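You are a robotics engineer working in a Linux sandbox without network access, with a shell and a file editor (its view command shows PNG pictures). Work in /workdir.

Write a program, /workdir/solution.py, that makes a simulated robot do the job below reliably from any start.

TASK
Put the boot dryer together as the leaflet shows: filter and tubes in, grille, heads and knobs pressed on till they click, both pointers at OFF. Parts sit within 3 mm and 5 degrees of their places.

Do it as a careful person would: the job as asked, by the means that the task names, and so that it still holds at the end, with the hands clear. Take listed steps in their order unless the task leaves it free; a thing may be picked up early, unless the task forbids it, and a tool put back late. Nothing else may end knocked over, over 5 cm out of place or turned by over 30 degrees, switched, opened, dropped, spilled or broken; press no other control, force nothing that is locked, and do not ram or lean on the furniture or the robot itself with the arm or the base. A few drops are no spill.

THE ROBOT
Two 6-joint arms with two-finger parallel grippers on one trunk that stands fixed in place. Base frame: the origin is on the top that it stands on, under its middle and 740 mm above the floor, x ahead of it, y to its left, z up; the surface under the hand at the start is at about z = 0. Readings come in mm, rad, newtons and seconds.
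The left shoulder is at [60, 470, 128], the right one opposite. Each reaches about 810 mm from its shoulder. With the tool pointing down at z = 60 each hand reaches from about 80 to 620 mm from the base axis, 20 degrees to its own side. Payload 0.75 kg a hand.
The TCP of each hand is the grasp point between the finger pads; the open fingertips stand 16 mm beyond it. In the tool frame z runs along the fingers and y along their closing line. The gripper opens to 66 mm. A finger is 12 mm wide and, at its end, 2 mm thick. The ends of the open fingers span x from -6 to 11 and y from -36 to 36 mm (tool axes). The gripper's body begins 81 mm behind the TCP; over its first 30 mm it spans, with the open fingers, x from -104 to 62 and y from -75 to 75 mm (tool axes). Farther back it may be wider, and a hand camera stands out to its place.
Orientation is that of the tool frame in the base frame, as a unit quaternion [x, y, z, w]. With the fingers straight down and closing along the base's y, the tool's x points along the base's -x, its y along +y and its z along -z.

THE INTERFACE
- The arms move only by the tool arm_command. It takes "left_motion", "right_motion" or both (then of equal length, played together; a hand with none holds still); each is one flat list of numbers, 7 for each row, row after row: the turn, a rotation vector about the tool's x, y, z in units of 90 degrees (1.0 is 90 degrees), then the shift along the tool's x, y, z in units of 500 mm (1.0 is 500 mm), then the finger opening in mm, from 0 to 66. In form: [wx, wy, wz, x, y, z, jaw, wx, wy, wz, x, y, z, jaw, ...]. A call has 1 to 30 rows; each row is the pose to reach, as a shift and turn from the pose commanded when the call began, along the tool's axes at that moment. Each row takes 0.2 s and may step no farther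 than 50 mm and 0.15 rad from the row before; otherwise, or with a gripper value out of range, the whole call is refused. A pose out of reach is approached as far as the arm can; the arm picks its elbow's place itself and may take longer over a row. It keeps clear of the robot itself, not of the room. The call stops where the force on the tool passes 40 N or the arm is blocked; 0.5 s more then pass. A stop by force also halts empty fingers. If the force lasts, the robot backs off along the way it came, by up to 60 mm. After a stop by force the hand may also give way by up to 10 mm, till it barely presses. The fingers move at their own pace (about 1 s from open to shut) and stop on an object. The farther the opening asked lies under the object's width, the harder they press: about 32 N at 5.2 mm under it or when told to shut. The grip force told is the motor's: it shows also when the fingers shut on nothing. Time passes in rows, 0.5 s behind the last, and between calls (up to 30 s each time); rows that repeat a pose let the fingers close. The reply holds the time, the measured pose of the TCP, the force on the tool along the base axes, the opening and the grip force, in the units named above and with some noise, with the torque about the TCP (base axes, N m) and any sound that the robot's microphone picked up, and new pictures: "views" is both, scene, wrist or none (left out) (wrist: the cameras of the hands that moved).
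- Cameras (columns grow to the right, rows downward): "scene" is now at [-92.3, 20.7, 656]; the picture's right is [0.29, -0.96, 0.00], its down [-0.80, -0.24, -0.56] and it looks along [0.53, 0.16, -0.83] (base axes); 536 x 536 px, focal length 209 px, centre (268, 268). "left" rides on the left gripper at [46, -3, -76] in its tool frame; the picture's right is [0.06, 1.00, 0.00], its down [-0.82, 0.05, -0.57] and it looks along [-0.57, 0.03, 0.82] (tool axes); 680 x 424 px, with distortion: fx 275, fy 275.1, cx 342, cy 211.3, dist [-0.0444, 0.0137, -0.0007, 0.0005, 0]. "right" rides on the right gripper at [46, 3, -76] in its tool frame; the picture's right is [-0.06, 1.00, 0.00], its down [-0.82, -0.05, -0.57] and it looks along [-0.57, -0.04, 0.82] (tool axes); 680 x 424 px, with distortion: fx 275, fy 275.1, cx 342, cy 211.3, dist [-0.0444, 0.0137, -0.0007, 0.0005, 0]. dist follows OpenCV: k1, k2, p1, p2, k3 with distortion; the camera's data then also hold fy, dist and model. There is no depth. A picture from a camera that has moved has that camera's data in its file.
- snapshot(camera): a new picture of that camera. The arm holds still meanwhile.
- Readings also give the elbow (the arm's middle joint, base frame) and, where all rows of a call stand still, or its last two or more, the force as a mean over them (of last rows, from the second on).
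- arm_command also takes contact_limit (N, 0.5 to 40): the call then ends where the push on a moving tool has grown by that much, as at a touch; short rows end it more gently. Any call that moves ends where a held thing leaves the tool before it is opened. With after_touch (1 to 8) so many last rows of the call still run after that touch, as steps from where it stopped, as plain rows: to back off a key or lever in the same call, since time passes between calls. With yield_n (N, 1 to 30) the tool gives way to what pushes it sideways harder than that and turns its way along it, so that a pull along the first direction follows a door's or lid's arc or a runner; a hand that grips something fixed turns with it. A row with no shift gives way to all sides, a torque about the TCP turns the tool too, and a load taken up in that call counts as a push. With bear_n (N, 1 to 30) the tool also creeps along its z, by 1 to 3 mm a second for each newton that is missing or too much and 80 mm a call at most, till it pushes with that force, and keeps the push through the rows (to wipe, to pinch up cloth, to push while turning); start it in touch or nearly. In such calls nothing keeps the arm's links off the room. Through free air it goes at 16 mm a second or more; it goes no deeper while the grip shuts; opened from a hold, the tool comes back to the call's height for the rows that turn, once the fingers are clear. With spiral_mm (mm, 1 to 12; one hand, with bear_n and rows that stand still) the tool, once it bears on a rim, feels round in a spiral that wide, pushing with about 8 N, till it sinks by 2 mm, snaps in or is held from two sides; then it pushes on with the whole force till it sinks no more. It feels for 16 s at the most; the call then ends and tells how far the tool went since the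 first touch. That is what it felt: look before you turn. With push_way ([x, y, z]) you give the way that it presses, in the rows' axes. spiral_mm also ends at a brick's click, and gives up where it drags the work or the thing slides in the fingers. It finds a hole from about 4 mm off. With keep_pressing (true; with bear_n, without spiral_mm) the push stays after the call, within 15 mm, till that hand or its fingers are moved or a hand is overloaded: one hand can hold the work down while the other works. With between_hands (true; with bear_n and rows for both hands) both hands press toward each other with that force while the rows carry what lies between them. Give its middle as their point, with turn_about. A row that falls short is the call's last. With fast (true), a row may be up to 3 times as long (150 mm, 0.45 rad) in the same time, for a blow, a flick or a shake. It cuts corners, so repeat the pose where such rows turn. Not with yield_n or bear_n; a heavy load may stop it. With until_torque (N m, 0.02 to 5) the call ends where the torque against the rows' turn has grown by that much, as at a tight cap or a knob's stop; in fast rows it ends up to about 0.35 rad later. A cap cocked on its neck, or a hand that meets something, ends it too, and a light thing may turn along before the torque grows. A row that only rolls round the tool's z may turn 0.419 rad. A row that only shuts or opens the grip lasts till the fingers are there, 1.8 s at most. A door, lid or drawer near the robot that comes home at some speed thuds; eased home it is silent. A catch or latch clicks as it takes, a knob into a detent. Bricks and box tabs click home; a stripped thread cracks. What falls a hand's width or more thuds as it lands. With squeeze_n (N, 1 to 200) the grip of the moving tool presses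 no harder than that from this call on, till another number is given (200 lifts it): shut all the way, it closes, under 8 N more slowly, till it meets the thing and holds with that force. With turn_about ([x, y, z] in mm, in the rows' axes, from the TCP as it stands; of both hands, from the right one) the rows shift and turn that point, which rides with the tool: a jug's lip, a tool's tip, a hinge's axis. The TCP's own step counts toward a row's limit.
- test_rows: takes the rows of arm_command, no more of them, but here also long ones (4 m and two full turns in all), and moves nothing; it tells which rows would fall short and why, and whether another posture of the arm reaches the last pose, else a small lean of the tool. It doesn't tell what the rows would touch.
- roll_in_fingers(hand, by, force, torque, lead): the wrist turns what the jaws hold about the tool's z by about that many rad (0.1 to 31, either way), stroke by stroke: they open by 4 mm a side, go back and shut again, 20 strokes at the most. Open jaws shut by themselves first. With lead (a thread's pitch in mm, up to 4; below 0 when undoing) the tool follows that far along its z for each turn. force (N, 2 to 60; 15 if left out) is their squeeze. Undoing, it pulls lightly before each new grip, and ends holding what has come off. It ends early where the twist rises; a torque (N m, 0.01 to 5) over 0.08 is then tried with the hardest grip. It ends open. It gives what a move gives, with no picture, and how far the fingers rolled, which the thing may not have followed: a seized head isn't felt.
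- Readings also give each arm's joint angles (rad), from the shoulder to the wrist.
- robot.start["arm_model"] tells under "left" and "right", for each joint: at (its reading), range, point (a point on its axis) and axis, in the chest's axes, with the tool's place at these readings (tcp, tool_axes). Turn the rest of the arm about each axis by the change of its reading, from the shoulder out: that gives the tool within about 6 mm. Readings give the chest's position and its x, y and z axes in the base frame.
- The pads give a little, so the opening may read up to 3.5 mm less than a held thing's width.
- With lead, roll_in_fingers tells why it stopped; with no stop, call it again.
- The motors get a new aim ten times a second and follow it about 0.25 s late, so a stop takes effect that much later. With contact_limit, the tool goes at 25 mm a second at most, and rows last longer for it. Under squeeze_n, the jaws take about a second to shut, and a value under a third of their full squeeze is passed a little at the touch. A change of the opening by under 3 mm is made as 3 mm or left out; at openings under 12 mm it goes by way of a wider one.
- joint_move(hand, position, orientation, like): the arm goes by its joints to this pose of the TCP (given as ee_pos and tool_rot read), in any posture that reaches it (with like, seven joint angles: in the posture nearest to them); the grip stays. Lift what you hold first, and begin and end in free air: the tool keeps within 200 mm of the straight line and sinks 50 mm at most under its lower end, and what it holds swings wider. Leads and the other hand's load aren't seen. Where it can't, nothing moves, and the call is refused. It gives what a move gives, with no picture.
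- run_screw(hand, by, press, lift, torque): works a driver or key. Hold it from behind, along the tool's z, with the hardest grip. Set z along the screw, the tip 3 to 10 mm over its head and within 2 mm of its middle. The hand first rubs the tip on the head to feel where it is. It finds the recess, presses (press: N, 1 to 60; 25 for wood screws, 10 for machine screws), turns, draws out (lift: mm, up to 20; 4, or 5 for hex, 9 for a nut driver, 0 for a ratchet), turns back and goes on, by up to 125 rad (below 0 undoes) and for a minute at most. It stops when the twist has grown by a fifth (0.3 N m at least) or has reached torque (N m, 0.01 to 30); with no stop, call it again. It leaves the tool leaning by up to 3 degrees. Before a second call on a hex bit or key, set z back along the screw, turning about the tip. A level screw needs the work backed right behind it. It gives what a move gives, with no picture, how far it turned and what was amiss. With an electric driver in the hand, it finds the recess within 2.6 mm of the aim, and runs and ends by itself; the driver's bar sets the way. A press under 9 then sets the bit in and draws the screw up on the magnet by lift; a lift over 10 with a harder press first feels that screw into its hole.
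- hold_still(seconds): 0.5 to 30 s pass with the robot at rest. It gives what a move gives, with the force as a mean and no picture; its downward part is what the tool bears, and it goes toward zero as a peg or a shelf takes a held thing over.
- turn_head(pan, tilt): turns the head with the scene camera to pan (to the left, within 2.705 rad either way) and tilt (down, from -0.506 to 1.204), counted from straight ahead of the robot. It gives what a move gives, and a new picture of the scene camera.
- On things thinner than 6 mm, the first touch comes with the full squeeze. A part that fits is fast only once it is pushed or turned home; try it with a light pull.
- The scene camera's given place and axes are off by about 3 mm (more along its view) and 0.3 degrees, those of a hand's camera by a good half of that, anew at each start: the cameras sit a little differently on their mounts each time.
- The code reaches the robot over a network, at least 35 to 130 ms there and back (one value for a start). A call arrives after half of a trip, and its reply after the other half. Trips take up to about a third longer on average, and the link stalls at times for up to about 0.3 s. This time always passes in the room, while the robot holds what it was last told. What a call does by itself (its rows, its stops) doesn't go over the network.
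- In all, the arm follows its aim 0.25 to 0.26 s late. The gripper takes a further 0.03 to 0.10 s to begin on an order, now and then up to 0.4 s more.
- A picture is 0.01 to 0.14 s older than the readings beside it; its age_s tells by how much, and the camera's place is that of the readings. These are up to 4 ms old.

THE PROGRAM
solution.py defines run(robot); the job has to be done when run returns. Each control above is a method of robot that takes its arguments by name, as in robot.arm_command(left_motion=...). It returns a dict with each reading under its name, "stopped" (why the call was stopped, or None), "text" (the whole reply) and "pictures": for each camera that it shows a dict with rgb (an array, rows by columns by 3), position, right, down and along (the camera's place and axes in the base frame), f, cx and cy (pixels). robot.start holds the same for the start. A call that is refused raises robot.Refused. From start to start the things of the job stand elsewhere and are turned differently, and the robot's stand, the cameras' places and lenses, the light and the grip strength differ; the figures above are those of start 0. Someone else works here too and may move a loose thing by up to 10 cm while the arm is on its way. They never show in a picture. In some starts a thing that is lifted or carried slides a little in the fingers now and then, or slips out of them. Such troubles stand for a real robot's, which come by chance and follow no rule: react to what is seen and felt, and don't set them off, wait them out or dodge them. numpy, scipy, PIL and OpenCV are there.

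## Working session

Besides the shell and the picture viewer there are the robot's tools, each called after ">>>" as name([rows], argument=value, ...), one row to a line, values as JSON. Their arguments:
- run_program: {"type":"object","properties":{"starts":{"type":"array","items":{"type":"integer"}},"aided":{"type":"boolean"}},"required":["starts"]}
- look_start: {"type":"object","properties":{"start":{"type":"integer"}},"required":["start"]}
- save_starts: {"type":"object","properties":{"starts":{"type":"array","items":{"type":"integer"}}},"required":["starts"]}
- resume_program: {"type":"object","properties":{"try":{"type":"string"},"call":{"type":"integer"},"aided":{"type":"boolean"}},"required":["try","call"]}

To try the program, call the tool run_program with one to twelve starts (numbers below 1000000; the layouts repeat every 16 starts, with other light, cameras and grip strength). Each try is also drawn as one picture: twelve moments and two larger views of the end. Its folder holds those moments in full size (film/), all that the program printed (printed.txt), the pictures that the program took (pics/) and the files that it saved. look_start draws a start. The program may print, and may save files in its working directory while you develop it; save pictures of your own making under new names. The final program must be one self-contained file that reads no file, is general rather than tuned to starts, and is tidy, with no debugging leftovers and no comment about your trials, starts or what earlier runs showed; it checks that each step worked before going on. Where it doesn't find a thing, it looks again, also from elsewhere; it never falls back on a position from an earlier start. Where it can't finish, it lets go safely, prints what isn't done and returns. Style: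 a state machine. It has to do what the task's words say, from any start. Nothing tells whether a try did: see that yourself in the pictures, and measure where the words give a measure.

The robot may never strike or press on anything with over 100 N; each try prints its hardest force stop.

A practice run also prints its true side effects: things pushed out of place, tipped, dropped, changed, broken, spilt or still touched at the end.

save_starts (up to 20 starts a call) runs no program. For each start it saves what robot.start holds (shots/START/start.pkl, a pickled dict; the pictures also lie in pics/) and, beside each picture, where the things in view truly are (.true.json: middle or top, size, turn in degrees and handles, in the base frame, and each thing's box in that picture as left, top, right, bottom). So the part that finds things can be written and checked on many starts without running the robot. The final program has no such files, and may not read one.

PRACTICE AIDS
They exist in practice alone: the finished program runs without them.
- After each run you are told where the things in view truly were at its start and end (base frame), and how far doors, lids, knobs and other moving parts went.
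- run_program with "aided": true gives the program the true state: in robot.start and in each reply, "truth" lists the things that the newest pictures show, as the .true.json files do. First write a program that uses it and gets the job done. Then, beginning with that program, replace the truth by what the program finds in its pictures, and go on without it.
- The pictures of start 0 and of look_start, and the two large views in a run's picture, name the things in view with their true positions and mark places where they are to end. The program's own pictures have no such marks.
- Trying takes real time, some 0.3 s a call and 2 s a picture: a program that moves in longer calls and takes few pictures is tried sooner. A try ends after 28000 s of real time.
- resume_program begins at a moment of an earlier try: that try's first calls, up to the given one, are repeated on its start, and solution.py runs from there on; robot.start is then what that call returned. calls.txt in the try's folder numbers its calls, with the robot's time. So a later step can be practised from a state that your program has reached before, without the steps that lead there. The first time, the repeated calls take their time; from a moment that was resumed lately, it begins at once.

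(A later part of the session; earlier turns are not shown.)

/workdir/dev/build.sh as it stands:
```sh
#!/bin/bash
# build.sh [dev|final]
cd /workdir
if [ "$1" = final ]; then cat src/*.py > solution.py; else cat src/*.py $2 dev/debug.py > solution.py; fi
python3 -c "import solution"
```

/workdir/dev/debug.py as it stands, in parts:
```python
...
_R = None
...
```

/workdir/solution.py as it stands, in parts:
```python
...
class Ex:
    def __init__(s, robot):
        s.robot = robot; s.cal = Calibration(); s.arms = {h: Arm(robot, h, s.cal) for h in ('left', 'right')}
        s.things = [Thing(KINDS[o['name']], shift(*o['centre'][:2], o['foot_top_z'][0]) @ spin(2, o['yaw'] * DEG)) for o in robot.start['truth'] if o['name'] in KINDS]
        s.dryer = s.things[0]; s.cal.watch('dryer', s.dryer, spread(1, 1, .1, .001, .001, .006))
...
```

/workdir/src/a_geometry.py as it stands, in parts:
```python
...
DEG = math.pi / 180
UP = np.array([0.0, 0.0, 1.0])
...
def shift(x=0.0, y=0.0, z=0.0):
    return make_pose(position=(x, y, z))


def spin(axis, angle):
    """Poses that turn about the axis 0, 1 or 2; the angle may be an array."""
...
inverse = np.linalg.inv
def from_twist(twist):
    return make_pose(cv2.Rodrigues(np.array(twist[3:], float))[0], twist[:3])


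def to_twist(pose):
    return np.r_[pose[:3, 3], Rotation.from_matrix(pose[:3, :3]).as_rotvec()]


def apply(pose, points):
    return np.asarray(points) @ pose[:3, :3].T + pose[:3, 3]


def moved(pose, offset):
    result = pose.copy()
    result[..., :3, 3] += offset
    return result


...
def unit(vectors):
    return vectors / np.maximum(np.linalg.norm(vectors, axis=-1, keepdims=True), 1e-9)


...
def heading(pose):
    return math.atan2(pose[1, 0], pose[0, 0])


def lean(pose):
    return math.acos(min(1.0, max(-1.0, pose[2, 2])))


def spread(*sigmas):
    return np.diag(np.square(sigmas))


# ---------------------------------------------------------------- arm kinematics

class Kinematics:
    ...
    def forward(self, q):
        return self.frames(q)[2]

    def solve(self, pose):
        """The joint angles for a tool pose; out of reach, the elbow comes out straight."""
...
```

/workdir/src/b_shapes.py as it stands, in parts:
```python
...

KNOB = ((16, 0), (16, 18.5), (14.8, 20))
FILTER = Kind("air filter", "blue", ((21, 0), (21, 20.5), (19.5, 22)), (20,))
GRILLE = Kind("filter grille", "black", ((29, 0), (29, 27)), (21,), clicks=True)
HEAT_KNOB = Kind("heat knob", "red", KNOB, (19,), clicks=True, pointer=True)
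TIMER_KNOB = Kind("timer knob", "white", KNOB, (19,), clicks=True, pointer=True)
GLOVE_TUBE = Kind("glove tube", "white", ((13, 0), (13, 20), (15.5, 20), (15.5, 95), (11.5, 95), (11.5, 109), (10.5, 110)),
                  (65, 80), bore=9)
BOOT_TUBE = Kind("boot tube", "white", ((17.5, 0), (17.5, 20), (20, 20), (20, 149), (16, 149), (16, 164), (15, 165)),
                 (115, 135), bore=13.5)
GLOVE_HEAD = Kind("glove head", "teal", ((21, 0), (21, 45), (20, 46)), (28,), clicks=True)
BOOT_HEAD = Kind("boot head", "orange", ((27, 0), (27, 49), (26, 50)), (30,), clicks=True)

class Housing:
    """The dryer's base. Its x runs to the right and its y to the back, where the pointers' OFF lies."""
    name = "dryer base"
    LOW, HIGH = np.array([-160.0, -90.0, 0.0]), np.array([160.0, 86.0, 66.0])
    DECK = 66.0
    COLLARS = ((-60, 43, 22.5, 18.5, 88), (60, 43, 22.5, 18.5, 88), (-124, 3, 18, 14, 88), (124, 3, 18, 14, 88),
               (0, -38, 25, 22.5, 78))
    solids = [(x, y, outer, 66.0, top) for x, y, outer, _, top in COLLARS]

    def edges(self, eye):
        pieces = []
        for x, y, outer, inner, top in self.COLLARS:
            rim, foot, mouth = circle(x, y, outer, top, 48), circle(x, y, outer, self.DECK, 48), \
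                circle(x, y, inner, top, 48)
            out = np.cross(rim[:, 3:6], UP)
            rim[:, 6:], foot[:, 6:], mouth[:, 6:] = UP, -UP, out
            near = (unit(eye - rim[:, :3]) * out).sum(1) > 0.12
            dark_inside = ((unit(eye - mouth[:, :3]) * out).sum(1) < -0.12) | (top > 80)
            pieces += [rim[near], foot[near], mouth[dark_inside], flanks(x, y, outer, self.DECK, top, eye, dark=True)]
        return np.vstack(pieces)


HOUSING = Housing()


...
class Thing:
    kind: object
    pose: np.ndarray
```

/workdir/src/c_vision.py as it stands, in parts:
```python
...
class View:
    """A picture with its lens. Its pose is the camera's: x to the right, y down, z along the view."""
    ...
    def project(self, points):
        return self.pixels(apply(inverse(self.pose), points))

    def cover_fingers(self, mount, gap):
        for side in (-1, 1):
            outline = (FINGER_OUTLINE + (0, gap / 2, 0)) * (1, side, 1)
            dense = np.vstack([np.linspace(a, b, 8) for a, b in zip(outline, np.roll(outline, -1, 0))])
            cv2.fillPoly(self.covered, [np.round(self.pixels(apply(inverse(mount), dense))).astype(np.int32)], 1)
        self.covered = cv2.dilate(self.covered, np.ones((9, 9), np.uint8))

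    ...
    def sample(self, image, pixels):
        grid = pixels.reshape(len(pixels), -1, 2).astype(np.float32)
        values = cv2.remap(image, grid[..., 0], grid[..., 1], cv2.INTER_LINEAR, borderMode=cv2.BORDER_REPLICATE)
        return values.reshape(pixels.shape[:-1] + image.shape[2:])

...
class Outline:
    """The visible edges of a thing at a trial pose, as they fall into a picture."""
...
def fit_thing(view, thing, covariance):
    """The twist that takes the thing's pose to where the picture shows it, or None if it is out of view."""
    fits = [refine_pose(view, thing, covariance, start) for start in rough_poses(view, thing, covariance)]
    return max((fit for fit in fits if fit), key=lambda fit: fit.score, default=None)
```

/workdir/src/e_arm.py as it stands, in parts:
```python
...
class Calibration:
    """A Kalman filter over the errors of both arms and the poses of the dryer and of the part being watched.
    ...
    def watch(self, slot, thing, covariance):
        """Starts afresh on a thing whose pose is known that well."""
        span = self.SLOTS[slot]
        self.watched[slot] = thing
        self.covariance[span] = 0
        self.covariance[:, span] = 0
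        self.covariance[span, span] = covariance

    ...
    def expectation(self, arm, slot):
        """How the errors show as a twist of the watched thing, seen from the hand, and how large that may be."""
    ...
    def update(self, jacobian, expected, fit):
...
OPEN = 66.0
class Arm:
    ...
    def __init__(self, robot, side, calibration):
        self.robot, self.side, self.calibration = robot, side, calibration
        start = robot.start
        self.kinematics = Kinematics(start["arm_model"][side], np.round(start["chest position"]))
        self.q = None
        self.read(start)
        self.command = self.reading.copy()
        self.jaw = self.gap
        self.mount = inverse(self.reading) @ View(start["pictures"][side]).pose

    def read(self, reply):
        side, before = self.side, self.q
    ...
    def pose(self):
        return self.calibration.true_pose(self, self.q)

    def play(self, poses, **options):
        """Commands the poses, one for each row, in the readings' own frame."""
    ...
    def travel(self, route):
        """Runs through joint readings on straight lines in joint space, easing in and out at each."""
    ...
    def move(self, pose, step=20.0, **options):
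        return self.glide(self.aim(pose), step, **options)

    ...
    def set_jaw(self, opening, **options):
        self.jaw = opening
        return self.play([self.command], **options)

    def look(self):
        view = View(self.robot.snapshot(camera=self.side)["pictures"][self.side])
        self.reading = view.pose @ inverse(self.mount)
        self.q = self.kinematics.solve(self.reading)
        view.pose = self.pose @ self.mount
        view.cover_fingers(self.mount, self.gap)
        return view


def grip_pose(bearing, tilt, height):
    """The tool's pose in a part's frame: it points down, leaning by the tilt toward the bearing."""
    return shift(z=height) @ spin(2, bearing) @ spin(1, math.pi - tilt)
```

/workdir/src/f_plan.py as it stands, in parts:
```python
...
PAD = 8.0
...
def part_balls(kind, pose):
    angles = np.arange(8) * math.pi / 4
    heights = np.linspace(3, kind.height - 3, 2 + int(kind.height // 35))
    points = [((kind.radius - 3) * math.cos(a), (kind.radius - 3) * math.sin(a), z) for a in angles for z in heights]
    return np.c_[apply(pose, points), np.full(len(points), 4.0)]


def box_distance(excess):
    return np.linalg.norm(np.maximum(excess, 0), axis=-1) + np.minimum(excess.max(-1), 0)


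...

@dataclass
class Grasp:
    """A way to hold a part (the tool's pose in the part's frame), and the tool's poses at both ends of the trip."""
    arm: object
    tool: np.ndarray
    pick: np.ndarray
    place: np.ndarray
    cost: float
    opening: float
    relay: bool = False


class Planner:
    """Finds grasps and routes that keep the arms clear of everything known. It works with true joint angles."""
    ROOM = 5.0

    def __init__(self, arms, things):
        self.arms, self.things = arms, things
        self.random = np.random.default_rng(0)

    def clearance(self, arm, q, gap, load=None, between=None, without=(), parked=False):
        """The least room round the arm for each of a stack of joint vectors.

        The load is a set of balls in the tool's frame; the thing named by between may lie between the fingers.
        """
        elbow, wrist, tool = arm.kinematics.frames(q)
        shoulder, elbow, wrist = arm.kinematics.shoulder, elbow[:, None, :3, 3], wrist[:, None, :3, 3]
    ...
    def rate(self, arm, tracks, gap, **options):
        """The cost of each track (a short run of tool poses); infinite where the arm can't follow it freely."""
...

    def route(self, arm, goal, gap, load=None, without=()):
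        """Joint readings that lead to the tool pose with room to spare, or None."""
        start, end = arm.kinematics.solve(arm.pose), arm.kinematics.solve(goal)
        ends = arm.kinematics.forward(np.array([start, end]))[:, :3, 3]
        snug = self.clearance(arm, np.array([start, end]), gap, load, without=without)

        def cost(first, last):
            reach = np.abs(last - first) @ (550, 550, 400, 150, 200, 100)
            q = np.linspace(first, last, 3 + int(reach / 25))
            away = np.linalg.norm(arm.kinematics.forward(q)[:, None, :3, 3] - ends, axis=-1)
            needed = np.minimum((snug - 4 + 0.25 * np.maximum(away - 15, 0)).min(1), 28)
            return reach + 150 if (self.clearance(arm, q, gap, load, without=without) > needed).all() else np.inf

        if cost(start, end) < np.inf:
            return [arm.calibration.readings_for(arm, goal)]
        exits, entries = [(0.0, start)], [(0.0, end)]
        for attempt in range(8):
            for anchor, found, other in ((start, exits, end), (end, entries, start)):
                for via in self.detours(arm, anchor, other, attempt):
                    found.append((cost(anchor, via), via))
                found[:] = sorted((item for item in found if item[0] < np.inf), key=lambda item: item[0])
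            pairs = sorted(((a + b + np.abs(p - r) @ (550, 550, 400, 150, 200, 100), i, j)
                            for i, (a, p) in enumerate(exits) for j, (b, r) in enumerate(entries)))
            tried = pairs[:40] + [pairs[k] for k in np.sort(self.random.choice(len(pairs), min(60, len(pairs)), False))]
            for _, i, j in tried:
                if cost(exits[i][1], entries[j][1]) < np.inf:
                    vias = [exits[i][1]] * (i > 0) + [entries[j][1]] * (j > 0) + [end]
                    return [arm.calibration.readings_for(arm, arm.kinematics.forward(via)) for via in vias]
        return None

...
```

```bash
cd /workdir; python3 - <<'EOF'
s=open('src/b_shapes.py').read()
s=s.replace('(19.5, 22)), (20,))','(19.5, 22)), (8,))').replace('(29, 27)), (21,)','(29, 27)), (7,)').replace('KNOB, (19,)','KNOB, (5,)').replace('(65, 80)','(50, 68)').replace('(115, 135)','(100, 122)').replace('(28,), clicks','(14,), clicks').replace('(30,), clicks','(16,), clicks')
s=s.replace('KNOB = ((16, 0), (16, 18.5), (14.8, 20))','KNOB = ((16, 0), (16, 20), (14.9, 21))')
s=s.replace('''    solids = [(x, y, outer, 66.0, top)''','''    SHAFTS = [(-68, -48, 3, 66, 81), (68, -48, 3, 66, 81)]
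    solids = [(x, y, outer, 66.0, top)''')
s=s.replace('''HOUSING = Housing()
''','''class Leaflet:
    """The leaflet's stand: a sheet that leans back along y from its lower edge, with props behind it."""
    name = "leaflet"
    HALF_WIDTH, DEPTH, HEIGHT, SLANT = 210.0, 193.0, 265.0, 30 * DEG
    solids = []

    def distance(self, points):
        half = np.array([self.HALF_WIDTH, self.DEPTH / 2, self.HEIGHT / 2])
        before = points[..., 2] * math.sin(self.SLANT) - points[..., 1] * math.cos(self.SLANT)
        return np.maximum(before, box_distance(np.abs(points - half * (0, 1, 1)) - half))


HOUSING, LEAFLET = Housing(), Leaflet()
''')
s=s.replace('''    kind: object
    pose: np.ndarray
''','''    kind: object
    pose: np.ndarray
    aimed: bool = False
''')
open('src/b_shapes.py','w').write(s)
s=open('src/a_geometry.py').read()
s=s.replace('''# ---------------------------------------------------------------- arm kinematics''','''def carried_over(covariance, frame):
    """The covariance of a twist, given in a frame, as it reads in the frame's parent."""
    adjoint = np.kron(np.eye(2), frame[:3, :3])
    adjoint[:3, 3:] = np.cross(frame[:3, 3], frame[:3, :3].T).T
    return adjoint @ covariance @ adjoint.T


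# ---------------------------------------------------------------- arm kinematics''')
open('src/a_geometry.py','w').write(s)
s=open('src/e_arm.py').read()
s=s[:s.index('def grip_pose')]
s=s.replace('''        self.jaw = self.gap
''','''        self.jaw = self.gap
        self.rest = self.kinematics.solve(shift(300, self.kinematics.shoulder[1] * 1.1, 350) @ spin(1, math.pi))
        self.view = View(start["pictures"][side])
''').replace('''inverse(self.reading) @ View(start["pictures"][side]).pose''','''inverse(self.reading) @ self.view.pose''')
s=s.replace('''        view = View(self.robot.snapshot''','''        self.view = view = View(self.robot.snapshot''')
open('src/e_arm.py','w').write(s)
s=open('src/c_vision.py').read()
s+='''def pointer_angle(view, thing):
    """The way that the stripe on a knob points, in the knob's frame, or None if it doesn't show."""
    angles = np.arange(360) * DEG
    radii = np.linspace(6, 13, 8)
    points = np.stack([np.outer(np.cos(angles), radii), np.outer(np.sin(angles), radii),
                       np.full((360, len(radii)), thing.kind.height)], -1)
    green = view.sample(view.rgb, view.project(apply(thing.pose, points)))[..., 1]
    stripe = (green - np.median(green)) * (1 if thing.kind.colour == "red" else -1)
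    total = np.convolve(np.tile(stripe.mean(1), 3), np.ones(11) / 11, "same")[360:720]
    peak = int(total.argmax())
    if total[peak] < 20:
        return None
    window = (peak + np.arange(-25, 26)) % 360
    weight = np.maximum(stripe[window] - total[peak] / 3, 0) * radii
    return peak * DEG + (weight.sum(1) @ np.arange(-25, 26)) / weight.sum() * DEG


'''
open('src/c_vision.py','w').write(s)
s=open('src/f_plan.py').read()
s=s.replace('''@dataclass
class Grasp:''','''def grip_pose(kind, tilt, tips):
    """The tool's pose in a part's frame, leaning toward x, with the fingertips that far above the part's bottom."""
    overhang = (16 - PAD) * math.cos(tilt) + max(11 * math.sin(tilt), -6 * math.sin(tilt))
    return shift(z=tips + overhang) @ spin(1, math.pi - tilt) @ shift(z=-PAD)


def opening_for(kind):
    return min(OPEN, 2 * kind.radius + 12)


@dataclass
class Grasp:''')
s=s.replace('''    """A way to hold a part (the tool's pose in the part's frame), and the tool's poses at both ends of the trip."""
    arm: object
    tool: np.ndarray
    pick: np.ndarray
    place: np.ndarray
    cost: float
    opening: float
    relay: bool = False
''','''    """An arm and its tool's pose in the frame of the part to be picked up."""
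    arm: object
    tool: np.ndarray
    cost: float
''')
s=s.replace('''    def route(self''','''    def pick_costs(self, arm, part, tools):
        poses = part.pose @ tools
        tracks = np.stack([poses @ shift(z=-self.STANDOFF), poses @ shift(z=-30), poses, moved(poses, (0, 0, 45))], 1)
        cost = self.rate(arm, tracks, OPEN, between=part)
        return np.where(np.abs(poses[:, 2, 1]) < 0.12, cost, np.inf)

    def place_costs(self, arm, part, goal, tools):
        poses = goal @ tools
        tracks = np.stack([moved(poses, (0, 0, 65)), moved(poses, (0, 0, 30)), poses, poses @ shift(z=-50)], 1)
        cost = self.rate(arm, tracks, opening_for(part.kind), without=(part,))
        return np.where(np.abs(poses[:, 2, 1]) < 0.3, cost, np.inf)

    def grasp(self, part, goal, turned, arms=None):
        """The best grasp that takes the part to the goal; unless it must arrive turned so, it may arrive any way."""
        best, turns = None, spin(2, self.BEARINGS)
        for arm in arms or self.arms:
            for tilt in self.TILTS:
                for tips in part.kind.grips:
                    tools = turns @ grip_pose(part.kind, tilt, tips)
                    cost = self.pick_costs(arm, part, tools) + 1.5 * abs(tilt - 15 * DEG) + 1.5 * (tilt < 0)
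                    if cost.min() + 1.2 < (best.cost if best else np.inf):
                        placing = self.place_costs(arm, part, goal, tools)
                        cost += placing if turned else placing.min()
                        if cost.min() < (best.cost if best else np.inf):
                            best = Grasp(arm, tools[cost.argmin()], cost.min())
        return best

    def arrival(self, arm, part, goal, tool, turned):
        """The pose in which the held part is best set down at the goal, or None."""
        turns = spin(2, np.zeros(1) if turned else self.BEARINGS)
        cost = self.place_costs(arm, part, goal, turns @ tool)
        return goal @ turns[cost.argmin()] if cost.min() < np.inf else None

    def route(self''')
s=s.replace('''    ROOM = 5.0
''','''    ROOM = 5.0
    STANDOFF = 70.0
    TILTS = np.array([10, 20, 0, 30, 37, 44, 50, 57, -12, -25]) * DEG
    BEARINGS = np.arange(30) * 12 * DEG
''')
open('src/f_plan.py','w').write(s)
EOF
cat > dev/e4.py <<'EOF'
import copy
KINDS = {k.name: k for k in (FILTER, GRILLE, HEAT_KNOB, TIMER_KNOB, GLOVE_TUBE, BOOT_TUBE, GLOVE_HEAD, BOOT_HEAD, HOUSING, LEAFLET)}
def tr(name, near):
    c = [o for o in _R.truth if o['name'] == name]
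    if not c: return None
    o = min(c, key=lambda o: np.linalg.norm(np.array(o['centre']) - near)); return (o['centre'], o['yaw'], o['tilt'], o['foot_top_z'])
class Ex:
    def __init__(s, robot):
        s.robot = robot; s.cal = Calibration(); s.arms = [Arm(robot, h, s.cal) for h in ('left', 'right')]
        s.things = [Thing(KINDS[o['name']], shift(*o['centre'][:2], o['foot_top_z'][0]) @ spin(2, o['yaw'] * DEG)) for o in robot.start['truth'] if o['name'] in KINDS]
        for t in s.things:
            if t.kind is LEAFLET: t.pose = t.pose @ shift(y=-96.5)
        s.dryer = s.things[0]; s.cal.watch('dryer', s.dryer, spread(1, 1, .1, .001, .001, .006)); s.plan = Planner(s.arms, s.things); s.held = None; s.done = []
    def see(s, arm, slot, view):
        view.blockers = s.things; view.pose = arm.pose @ arm.mount
        if s.held: s.held.pose = arm.pose @ s.inhand
        J, C = s.cal.expectation(arm, slot); f = fit_thing(view, s.cal.watched[slot], C)
        if f and f.matched > .45: s.cal.update(J, C, f); return True
    def see_held(s, arm, view, cov):
        view.blockers = []; view.pose = arm.pose @ arm.mount; s.held.pose = arm.pose @ s.inhand
        f = fit_thing(view, s.held, carried_over(cov, inverse(s.inhand) @ shift(z=PAD)))
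        if f and f.matched > .4: s.inhand = s.inhand @ from_twist(f.twist); s.held.pose = arm.pose @ s.inhand
        if s.held.kind.pointer:
            a = pointer_angle(view, s.held); s.inhand = s.inhand @ spin(2, a - math.pi / 2); s.held.pose = arm.pose @ s.inhand; print('  pointer', a / DEG - 90)
        pad = apply(inverse(s.inhand), (0, 0, PAD)); print('  inhand: pad in part', pad, 'axis in tool', s.inhand[:3, 2] * 57.3, 'gap', arm.gap)
    def go(s, arm, pose, gap=OPEN):
        load = part_balls(s.held.kind, s.inhand) if s.held else None
        r = s.plan.route(arm, pose, gap, load, without=(s.held,))
        assert r is not None, 'no route'
        arm.travel(r)
    def park(s, arm): s.go(arm, arm.kinematics.forward(arm.rest))
    def report(s, arm, pose, tag=''): print('  ', tag, 'miss', arm.pose[:3, 3] - pose[:3, 3], np.degrees(to_twist(arm.pose @ inverse(pose))[3:]), 'F', arm.force, 'gap', arm.gap)
    def viewpoint(s, arm, thing, poses, gap, penalty):
        poses = np.array(poses); load = part_balls(s.held.kind, s.inhand) if s.held else None
        cost = s.plan.rate(arm, poses[:, None], gap, load=load, without=(s.held,)) + penalty
        view = copy.copy(arm.view); view.covered = np.zeros_like(view.covered); view.cover_fingers(arm.mount, arm.gap); view.blockers = s.things
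        for i in np.flatnonzero(cost < np.inf):
            view.pose = poses[i] @ arm.mount
            if s.held: s.held.pose = poses[i] @ s.inhand
            cost[i] += 600 / (len(Outline(view, thing, thing.pose).pixels) + 10)
        return poses[cost.argmin()]
    def calibrate(s, arm):
        c = s.dryer.pose[:3, 3]; d = c - arm.kinematics.shoulder; b0 = math.atan2(d[1], d[0])
        for db, tilt in ((0, 15), (-35, 10), (35, 10)):
            P = [shift(c[0], c[1], z) @ spin(2, b0) @ shift(-back, side) @ spin(2, db * DEG) @ spin(1, math.pi - tilt * DEG) for z in (190, 240) for back in (50, 100, 150) for side in (-40, 0, 40)]
            s.go(arm, s.viewpoint(arm, s.dryer, P, OPEN, 0)); s.see(arm, 'dryer', arm.look())
    def pick(s, part, goal, turned):
        g = s.plan.grasp(part, goal, turned); assert g, 'no grasp'
        for it in range(2):
            arm = g.arm; print('grasp', part.kind.name, arm.side, '%.2f' % g.cost, 'tilt', 180 - lean(g.tool) / DEG, 'z', g.tool[2, 3])
            for o in s.arms:
                if o is not arm and np.abs(o.q - o.rest).max() > .2: s.park(o)
            s.cal.watch('part', part, spread(3, 3, .1, .002, .002, .001))
            s.go(arm, part.pose @ g.tool @ shift(z=-70)); v = arm.look(); s.see(arm, 'part', v)
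            if not part.kind.pointer or part.aimed: break
            v.pose = arm.pose @ arm.mount; a = pointer_angle(v, part); part.pose = part.pose @ spin(2, a - math.pi / 2); part.aimed = True
            print('  pointer', heading(part.pose) / DEG, tr(part.kind.name, part.pose[:3, 3]))
            g = s.plan.grasp(part, goal, turned)
        G = part.pose @ g.tool
        arm.move(G @ shift(z=-30)); s.report(arm, G @ shift(z=-30), 'pre')
        s.see(arm, 'part', arm.look()); G = part.pose @ g.tool
        arm.move(G @ shift(z=-5)); s.report(arm, G, 'down')
        for _ in range(2): arm.move(G); s.report(arm, G, 'settle')
        arm.set_jaw(0); s.report(arm, G, 'closed'); print('  ', tr(part.kind.name, part.pose[:3, 3]))
        s.held = part; T = inverse(arm.pose) @ part.pose
        T = from_twist([0, 0, 0, *np.cross(T[:3, 2], unit(T[:3, 2] * (1, 0, 1)))]) @ T; T[1, 3] = 0; s.inhand = T
        arm.move(moved(arm.pose, (0, 0, 45)))
        s.see_held(arm, arm.look(), spread(1.5, 1.2, 1.5, .02, .04, .02)); print('  ', s.held.pose[:3, 3], lean(s.held.pose) / DEG, tr(part.kind.name, part.pose[:3, 3]))
        return arm
    def align(s, arm, seat, slot, turned, lift):
        part = s.held; host = s.cal.watched[slot]
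        goal = s.plan.arrival(arm, part, host.pose @ seat, inverse(s.inhand), turned); assert goal is not None, 'no arrival'
        seat = inverse(host.pose) @ goal
        at = lambda h: host.pose @ seat @ shift(z=h) @ inverse(s.inhand)
        offs = [(x, y, z) for x in (-30, 0, 30) for y in (-50, 0, 50) for z in (20, 55)]
        H = at(lift); F = spin(2, heading(H @ spin(2, math.pi / 2)) + math.pi / 2)
        P = [moved(H, apply(F, o)) for o in offs]
        s.go(arm, s.viewpoint(arm, host, P, arm.gap, np.linalg.norm(offs, axis=1) / 40), arm.gap)
        v = arm.look(); s.see_held(arm, v, spread(1, .7, 1, .01, .03, .01)); s.see(arm, slot, v)
        arm.move(at(lift + 20)); s.report(arm, at(lift + 20), 'over')
        arm.move(at(lift + 10)); s.report(arm, at(lift + 10), 'over')
        v = arm.look(); s.see_held(arm, v, spread(.5, .3, .5, .005, .01, .005)); s.see(arm, slot, v)
        for h in (5, 3, 2): arm.move(at(lift + h)); s.report(arm, at(lift + h), 'near')
        s.state(arm, host.pose @ seat)
        return seat
    def state(s, arm, goal):
        P = inverse(goal) @ arm.pose @ s.inhand; print('   part rel goal', P[:3, 3], np.degrees(to_twist(P)[3:]), 'F', arm.force, 'gap', arm.gap, tr(s.held.kind.name, goal[:3, 3]))
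    def job(s, kind, seat, lift, host=None):
        slot = 'part' if host else 'dryer'; hostt = host or s.dryer; turned = kind.pointer
        parts = [t for t in s.things if t.kind is kind and t not in s.done]; goal = hostt.pose @ seat
        part = min(parts, key=lambda p: (lambda g: g.cost if g else 99)(s.plan.grasp(p, goal, False)))
        arm = s.pick(part, goal, turned)
        if host: s.cal.watch('part', host, spread(1.5, 1.5, 1.5, .02, .02, .001))
        seat = s.align(arm, seat, slot, turned, lift); goal = hostt.pose @ seat
        way = [float(v) for v in arm.command[:3, :3].T @ -UP]
        if kind is FILTER: arm.move(goal @ shift(z=5) @ inverse(s.inhand), step=3)
        else:
            arm.play([arm.command] * 3, bear_n=20, spiral_mm=4, push_way=way); s.state(arm, goal)
            print('   cmd-reading', arm.command[:3, 3] - arm.reading[:3, 3])
            arm.play([arm.command] * 2); s.state(arm, goal)
        s.state(arm, goal); v = arm.look(); s.see_held(arm, v, spread(3, .5, 3, .005, .04, .005)); s.state(arm, goal)
        arm.set_jaw(opening_for(kind)); s.state(arm, goal)
        part.pose = goal; s.held = None; s.done.append(part)
        arm.command = arm.kinematics.forward(arm.q - arm.LAG)
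        arm.move(arm.pose @ shift(z=-60)); arm.set_jaw(OPEN)
        s.cal.watch('part', part, spread(1.5, 1.5, 4, .03, .03, .001)); v = arm.look(); s.see(arm, 'dryer', v); s.see(arm, 'part', v)
        P = inverse(goal) @ part.pose; print('RESULT', kind.name, P[:3, 3], np.degrees(to_twist(P)[3:]), tr(kind.name, goal[:3, 3]), 'goal', goal[:3, 3])
        return part
def run(robot):
    x = Ex(robot); L, R = x.arms
    x.park(L); x.calibrate(R); x.park(R); x.calibrate(L)
    x.job(FILTER, shift(0, -38, 66), 12)
    x.job(GRILLE, shift(0, -38, 66), 22)
    x.job(HEAT_KNOB, shift(-68, -48, 67), 15)
    x.job(TIMER_KNOB, shift(68, -48, 67), 15)
    a = [x.job(GLOVE_TUBE, shift(s * 124, 3, 68), 20) for s in (1, -1)]
    b = [x.job(BOOT_TUBE, shift(s * 60, 43, 68), 20) for s in (1, -1)]
    for t in a: x.job(GLOVE_HEAD, shift(z=94.5), 15.5, t)
    for t in b: x.job(BOOT_HEAD, shift(z=149), 16, t)
EOF
sed -i 's/ sd0=.*57,57,57\]} sd={np.sqrt(np.diag(f.covariance))\*\[1,1,1,57,57,57\]}/ sd={np.sqrt(np.diag(f.covariance))[:5]*[1,1,1,57,57]}/' dev/debug.py; grep -n "fit {thing" dev/debug.py | head -1; dev/build.sh dev dev/e4.py
python3 - <<'EOF'
import sys,time,pickle,json; sys.path.insert(0,'/workdir')
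import solution as m, numpy as np
class R: pass
for i in range(16):
    r=R(); r.start=pickle.load(open(f'shots/{i}/start.pkl','rb')); r.start['truth']=json.load(open(f'shots/{i}/pics/000_scene.true.json'))['things']
    x=m.Ex(r); D=x.dryer.pose; out=[]; t0=time.time()
    J=[(m.FILTER,0,-38,71),(m.GRILLE,0,-38,66),(m.HEAT_KNOB,-68,-48,67),(m.TIMER_KNOB,68,-48,67),(m.GLOVE_TUBE,124,3,68),(m.GLOVE_TUBE,-124,3,68),(m.BOOT_TUBE,60,43,68),(m.BOOT_TUBE,-60,43,68),(m.GLOVE_HEAD,124,3,162),(m.GLOVE_HEAD,-124,3,162),(m.BOOT_HEAD,60,43,217),(m.BOOT_HEAD,-60,43,217)]
    for k,*p in J:
        goal=D@m.shift(*p); P=[t for t in x.things if t.kind is k and t not in x.done]; G=[x.plan.grasp(t,goal,k.pointer) for t in P]
        j=int(np.argmin([g.cost if g else 99 for g in G])); g=G[j]; P[j].pose=goal; x.done.append(P[j])
        out.append('%s%2d:%4.1f'%(g.arm.side[0],round(180-m.lean(g.tool)/m.DEG),g.cost) if g else '  NONE  ')
    print('%2d'%i,' '.join(out),'%.0fs'%(time.time()-t0))
EOF
```

```text
33:        if f: print(f'   #{_R.n} fit {thing.kind.name}: m={f.matched:.2f} n={f.count} s={f.score:.2f} d={f.twist[:3]} {np.degrees(f.twist[3:])} sd={np.sqrt(np.diag(f.covariance))[:5]*[1,1,1,57,57]}')
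 0 l10: 6.7 l20: 5.5 l20: 6.9 r10: 6.5 l50: 4.1 l20: 2.9 l50: 4.0 l30: 2.9 r20: 3.9 l30: 4.0 r37: 4.5 l37: 4.3 3s
 1 l10: 6.8 l10: 5.5 l10: 6.7 l10: 6.8 l10: 2.7 l20: 2.6 l20: 2.6 l10: 2.6 r10: 3.7 l10: 4.0 l30: 4.1 l20: 3.7 3s
 2 l10: 6.8 l10: 5.5 l20: 7.0 r10: 6.7 l44: 4.0 l20: 2.5 l37: 3.6 l20: 2.5 r20: 4.0 l37: 4.6 l50: 4.8 l30: 4.1 3s
 3 l10: 6.5 l10: 5.6 l10: 6.5 r10: 6.5 l37: 3.5 l 0: 2.9 l37: 3.5 l20: 2.6 r20: 3.6 l44: 5.5 r37: 4.5 l30: 4.1 3s
 4 l10: 6.9 r20: 5.5 l30: 7.0 r10: 6.7 l50: 4.1 l10: 2.6 l50: 4.0 l30: 2.9 r20: 3.7 l20: 3.7 r44: 4.7 l37: 4.4 3s
 5 l20: 7.0 r20: 5.6 r30: 8.1   NONE   l10: 2.6 l44: 4.0 l10: 2.6 l44: 4.3 l10: 3.8 r10: 3.8 l20: 3.3 r44: 4.9 3s
 6 l20: 7.0 l20: 5.5 l10: 6.6 r10: 6.7 r37: 3.1 l10: 2.6 l44: 3.8 l20: 2.6 r20: 4.0 l37: 4.3 r44: 4.7 l30: 4.1 4s
 7 l10: 6.8 l10: 5.8 l20: 6.8 l10: 6.8 l10: 2.6 l20: 2.6 l10: 2.5 l10: 2.6 r30: 4.0 l10: 3.7 l20: 3.7 l20: 3.7 3s
 8 l10: 6.7 l10: 5.5 l10: 6.5 r10: 6.6 l20: 3.1 l10: 3.9 l20: 2.6 l10: 2.6 r20: 3.8 l37: 5.0 l30: 4.1 l10: 3.5 3s
 9 l10: 6.5 l20: 5.5 l10: 6.7 r20: 6.7 l44: 3.8 l20: 2.9 l44: 3.7 l30: 2.9 r10: 3.7 l37: 4.6 r37: 4.2 l37: 4.4 3s
10 l10: 6.5 l10: 5.6 l10: 6.6 r10: 6.6 l20: 2.9 l20: 3.0 l20: 2.6 l10: 2.5 r20: 3.7   NONE   l30: 4.2 l20: 3.7 3s
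11 l10: 6.5 l10: 5.5 l30: 7.3 r10: 6.8 l37: 3.6 l20: 2.6 l44: 3.7 l30: 2.9 r20: 3.8 l10: 3.6 r44: 4.6 l37: 4.3 3s
12 l10: 6.8 l20: 5.5 l20: 6.5 r20: 6.7 l30: 3.2 l10: 2.8 l30: 2.8 l10: 2.6 r20: 3.7 l37: 4.7 l37: 4.3 l20: 5.0 3s
13 l10: 6.7 r20: 5.5 r25: 9.9 r10: 6.5 l50: 4.1 l 0: 2.8 l44: 3.8 l30: 2.9 r20: 3.8 l44: 5.8 r37: 4.4 l37: 4.5 3s
14 l10: 6.8 l10: 5.7 l10: 6.7 r20: 6.7 l20: 2.6 l20: 2.9 l20: 2.8 l10: 2.6 r30: 4.2 l10: 3.7 l37: 4.3 l20: 3.7 4s
15 l20: 7.7 l10: 5.6 l10: 6.8 r10: 6.6 l44: 3.8 l20: 2.8 l44: 3.8 l20: 2.5 r10: 3.7 l10: 3.8 r37: 4.2 l30: 4.1 3s
```

```bash
cd /workdir && wc -l src/*.py dev/*.py && cat dev/build.sh && cat src/a_geometry.py src/b_shapes.py
```

```text
  150 src/a_geometry.py
  112 src/b_shapes.py
  213 src/c_vision.py
  179 src/e_arm.py
  197 src/f_plan.py
   43 dev/debug.py
   17 dev/e1.py
   43 dev/e2.py
   60 dev/e3.py
  119 dev/e4.py
  106 dev/geo.py
   40 dev/geo2.py
   29 dev/kin.py
   29 dev/load.py
   18 dev/mont.py
   32 dev/shapefit.py
   62 dev/xlib.py
 1449 total
#!/bin/bash
# build.sh [dev|final]
cd /workdir
if [ "$1" = final ]; then cat src/*.py > solution.py; else cat src/*.py $2 dev/debug.py > solution.py; fi
python3 -c "import solution"
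"""Puts the boot dryer together in the leaflet's order, guided by the head camera and the two hand cameras.

Lengths are in mm and angles in rad. A pose is a 4x4 matrix; a twist is a shift followed by a rotation vector.
"""
import math
from dataclasses import dataclass, field

import cv2
import numpy as np
from scipy.spatial.transform import Rotation

DEG = math.pi / 180
UP = np.array([0.0, 0.0, 1.0])


# ---------------------------------------------------------------- poses

def make_pose(rotation=None, position=None):
    pose = np.eye(4)
    if rotation is not None:
        pose[:3, :3] = rotation
    if position is not None:
        pose[:3, 3] = position
    return pose


def shift(x=0.0, y=0.0, z=0.0):
    return make_pose(position=(x, y, z))


def spin(axis, angle):
    """Poses that turn about the axis 0, 1 or 2; the angle may be an array."""
    angle = np.asarray(angle, float)
    pose = np.broadcast_to(np.eye(4), angle.shape + (4, 4)).copy()
    i, j = (axis + 1) % 3, (axis + 2) % 3
    pose[..., i, i] = pose[..., j, j] = np.cos(angle)
    pose[..., j, i] = np.sin(angle)
    pose[..., i, j] = -np.sin(angle)
    return pose


inverse = np.linalg.inv


def from_twist(twist):
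    return make_pose(cv2.Rodrigues(np.array(twist[3:], float))[0], twist[:3])


def to_twist(pose):
    return np.r_[pose[:3, 3], Rotation.from_matrix(pose[:3, :3]).as_rotvec()]


def apply(pose, points):
    return np.asarray(points) @ pose[:3, :3].T + pose[:3, 3]


def moved(pose, offset):
    result = pose.copy()
    result[..., :3, 3] += offset
    return result


def blend(start, end, share):
    return start @ from_twist(to_twist(inverse(start) @ end) * share)


def unit(vectors):
    return vectors / np.maximum(np.linalg.norm(vectors, axis=-1, keepdims=True), 1e-9)


def wrap(angle):
    return (angle + math.pi) % (2 * math.pi) - math.pi


def heading(pose):
    return math.atan2(pose[1, 0], pose[0, 0])


def lean(pose):
    return math.acos(min(1.0, max(-1.0, pose[2, 2])))


def spread(*sigmas):
    return np.diag(np.square(sigmas))


def carried_over(covariance, frame):
    """The covariance of a twist, given in a frame, as it reads in the frame's parent."""
    adjoint = np.kron(np.eye(2), frame[:3, :3])
    adjoint[:3, 3:] = np.cross(frame[:3, 3], frame[:3, :3].T).T
    return adjoint @ covariance @ adjoint.T


# ---------------------------------------------------------------- arm kinematics

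class Kinematics:
    """One six-joint arm. Every method also takes stacks of joint vectors or poses."""

    LOW = np.array([-2.9, -1.65, 0.48, -2.3, 0.3, -2.85])
    HIGH = np.array([2.9, 1.13, 2.8, 2.3, 2.08, 2.85])

    def __init__(self, model, chest):
        points = np.array(model["point"]) + chest
        self.shoulder = points[1]
        self.sense = float(np.sign(model["axis"][0][2]))
        upper = points[3] - points[1]
        self.upper = np.linalg.norm(upper)
        self.fore = np.linalg.norm(points[5] - points[3])
        self.hand = np.linalg.norm(np.array(model["tcp"]) + chest - points[5])
        waist = self.sense * model["at"][0]
        self.crank = math.atan2(upper @ (math.cos(waist), math.sin(waist), 0), upper[2]) - model["at"][1]

    def frames(self, q):
        """The frames at the elbow, the wrist and the tool."""
        q = np.asarray(q)
        elbow = (shift(*self.shoulder) @ spin(2, self.sense * q[..., 0]) @ spin(1, q[..., 1] + self.crank)
                 @ shift(z=self.upper) @ spin(1, q[..., 2] - self.crank))
        wrist = elbow @ shift(z=self.fore) @ spin(2, self.sense * q[..., 3]) @ spin(1, q[..., 4])
        return elbow, wrist, wrist @ shift(z=self.hand) @ spin(2, self.sense * q[..., 5])

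    def forward(self, q):
        return self.frames(q)[2]

    def solve(self, pose):
        """The joint angles for a tool pose; out of reach, the elbow comes out straight."""
        reach = pose[..., :3, 3] - self.hand * pose[..., :3, 2] - self.shoulder
        cosine = ((reach ** 2).sum(-1) - self.upper ** 2 - self.fore ** 2) / (2 * self.upper * self.fore)
        bend = np.arccos(np.clip(cosine, -1, 1))
        waist = np.arctan2(reach[..., 1], reach[..., 0])
        pitch = (np.arctan2(np.hypot(reach[..., 0], reach[..., 1]), reach[..., 2])
                 - np.arctan2(self.fore * np.sin(bend), self.upper + self.fore * np.cos(bend)))
        rest = spin(1, -pitch - bend) @ spin(2, -waist) @ pose
        return np.stack([self.sense * waist, pitch - self.crank, bend + self.crank,
                         self.sense * np.arctan2(rest[..., 1, 2], rest[..., 0, 2]),
                         np.arccos(np.clip(rest[..., 2, 2], -1, 1)),
                         self.sense * np.arctan2(rest[..., 2, 1], -rest[..., 2, 0])], -1)

    def margin(self, q):
        """How far the joints are from the limits that the plans keep to."""
        return np.minimum(q - self.LOW, self.HIGH - q).min(-1)

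    def gravity(self, q):
        """The relative load of the arm's weight on the shoulder, the elbow and the first two wrist joints."""
        elbow, wrist, tool = self.frames(q)
        hand = np.cross(tool[:3, 2], -UP)
        at_elbow = np.cross(wrist[:3, 3] - elbow[:3, 3], -UP) @ elbow[:3, 1] / self.fore
        at_shoulder = np.hypot(*(wrist[:2, 3] - self.shoulder[:2])) / 400
        return np.array([at_shoulder, at_elbow, self.sense * hand @ elbow[:3, 2], hand @ wrist[:3, 1]])


# ---------------------------------------------------------------- the things of the job

@dataclass(frozen=True)
class Kind:
    """A round part. Its profile lists the corners (radius, z) of its outer wall from the bottom up."""
    name: str
    colour: str
    profile: tuple
    grips: tuple
    bore: float = 0.0
    clicks: bool = False
    pointer: bool = False

    @property
    def radius(self):
        return max(radius for radius, _ in self.profile)

    @property
    def height(self):
        return self.profile[-1][1]

    @property
    def solids(self):
        """The upright cylinders (x, y, radius, bottom, top) that fill the part."""
        return [(0.0, 0.0, min(below, above), bottom, top)
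                for (below, bottom), (above, top) in zip(self.profile, self.profile[1:]) if top > bottom]

    def edges(self, eye):
        pieces = [circle(0, 0, radius, z) for radius, z in self.profile]
        pieces += [flanks(*solid, eye) for solid in self.solids]
        if self.bore:
            pieces.append(circle(0, 0, self.bore, self.height))
        return np.vstack(pieces)


def circle(x, y, radius, z, count=64):
    """Edge samples of a level circle. A row holds a point, its tangent and the way to the brighter side, if known."""
    angle = np.linspace(0, 2 * math.pi, count, endpoint=False)
    out = np.c_[np.cos(angle), np.sin(angle), np.zeros(count)]
    return np.c_[out * radius + (x, y, z), np.cross(UP, out), np.zeros((count, 3))]


def flanks(x, y, radius, bottom, top, eye, dark=False):
    """Edge samples of the two lines that outline an upright cylinder from the eye."""
    bearing = math.atan2(eye[1] - y, eye[0] - x)
    opening = math.acos(min(1.0, radius / max(math.hypot(eye[0] - x, eye[1] - y), 1e-6)))
    heights = np.arange(bottom + 2, top - 1, 2.0 if top - bottom < 60 else 3.0) if opening > 0.5 else []
    rows = []
    for angle in (bearing - opening, bearing + opening):
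        c, s = math.cos(angle), math.sin(angle)
        rows += [(x + radius * c, y + radius * s, z, 0, 0, 1, c * dark, s * dark, 0) for z in heights]
    return np.reshape(rows, (-1, 9))


KNOB = ((16, 0), (16, 20), (14.9, 21))
FILTER = Kind("air filter", "blue", ((21, 0), (21, 20.5), (19.5, 22)), (8,))
GRILLE = Kind("filter grille", "black", ((29, 0), (29, 27)), (7,), clicks=True)
HEAT_KNOB = Kind("heat knob", "red", KNOB, (5,), clicks=True, pointer=True)
TIMER_KNOB = Kind("timer knob", "white", KNOB, (5,), clicks=True, pointer=True)
GLOVE_TUBE = Kind("glove tube", "white", ((13, 0), (13, 20), (15.5, 20), (15.5, 95), (11.5, 95), (11.5, 109), (10.5, 110)),
                  (50, 68), bore=9)
BOOT_TUBE = Kind("boot tube", "white", ((17.5, 0), (17.5, 20), (20, 20), (20, 149), (16, 149), (16, 164), (15, 165)),
                 (100, 122), bore=13.5)
GLOVE_HEAD = Kind("glove head", "teal", ((21, 0), (21, 45), (20, 46)), (14,), clicks=True)
BOOT_HEAD = Kind("boot head", "orange", ((27, 0), (27, 49), (26, 50)), (16,), clicks=True)


class Housing:
    """The dryer's base. Its x runs to the right and its y to the back, where the pointers' OFF lies."""
    name = "dryer base"
    LOW, HIGH = np.array([-160.0, -90.0, 0.0]), np.array([160.0, 86.0, 66.0])
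    DECK = 66.0
    COLLARS = ((-60, 43, 22.5, 18.5, 88), (60, 43, 22.5, 18.5, 88), (-124, 3, 18, 14, 88), (124, 3, 18, 14, 88),
               (0, -38, 25, 22.5, 78))
    SHAFTS = [(-68, -48, 3, 66, 81), (68, -48, 3, 66, 81)]
    solids = [(x, y, outer, 66.0, top) for x, y, outer, _, top in COLLARS]

    def edges(self, eye):
        pieces = []
        for x, y, outer, inner, top in self.COLLARS:
            rim, foot, mouth = circle(x, y, outer, top, 48), circle(x, y, outer, self.DECK, 48), \
                circle(x, y, inner, top, 48)
            out = np.cross(rim[:, 3:6], UP)
            rim[:, 6:], foot[:, 6:], mouth[:, 6:] = UP, -UP, out
            near = (unit(eye - rim[:, :3]) * out).sum(1) > 0.12
            dark_inside = ((unit(eye - mouth[:, :3]) * out).sum(1) < -0.12) | (top > 80)
            pieces += [rim[near], foot[near], mouth[dark_inside], flanks(x, y, outer, self.DECK, top, eye, dark=True)]
        return np.vstack(pieces)


class Leaflet:
    """The leaflet's stand: a sheet that leans back along y from its lower edge, with props behind it."""
    name = "leaflet"
    HALF_WIDTH, DEPTH, HEIGHT, SLANT = 210.0, 193.0, 265.0, 30 * DEG
    solids = []

    def distance(self, points):
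        half = np.array([self.HALF_WIDTH, self.DEPTH / 2, self.HEIGHT / 2])
        before = points[..., 2] * math.sin(self.SLANT) - points[..., 1] * math.cos(self.SLANT)
        return np.maximum(before, box_distance(np.abs(points - half * (0, 1, 1)) - half))


HOUSING, LEAFLET = Housing(), Leaflet()


@dataclass(eq=False)
class Thing:
    kind: object
    pose: np.ndarray
    aimed: bool = False
```

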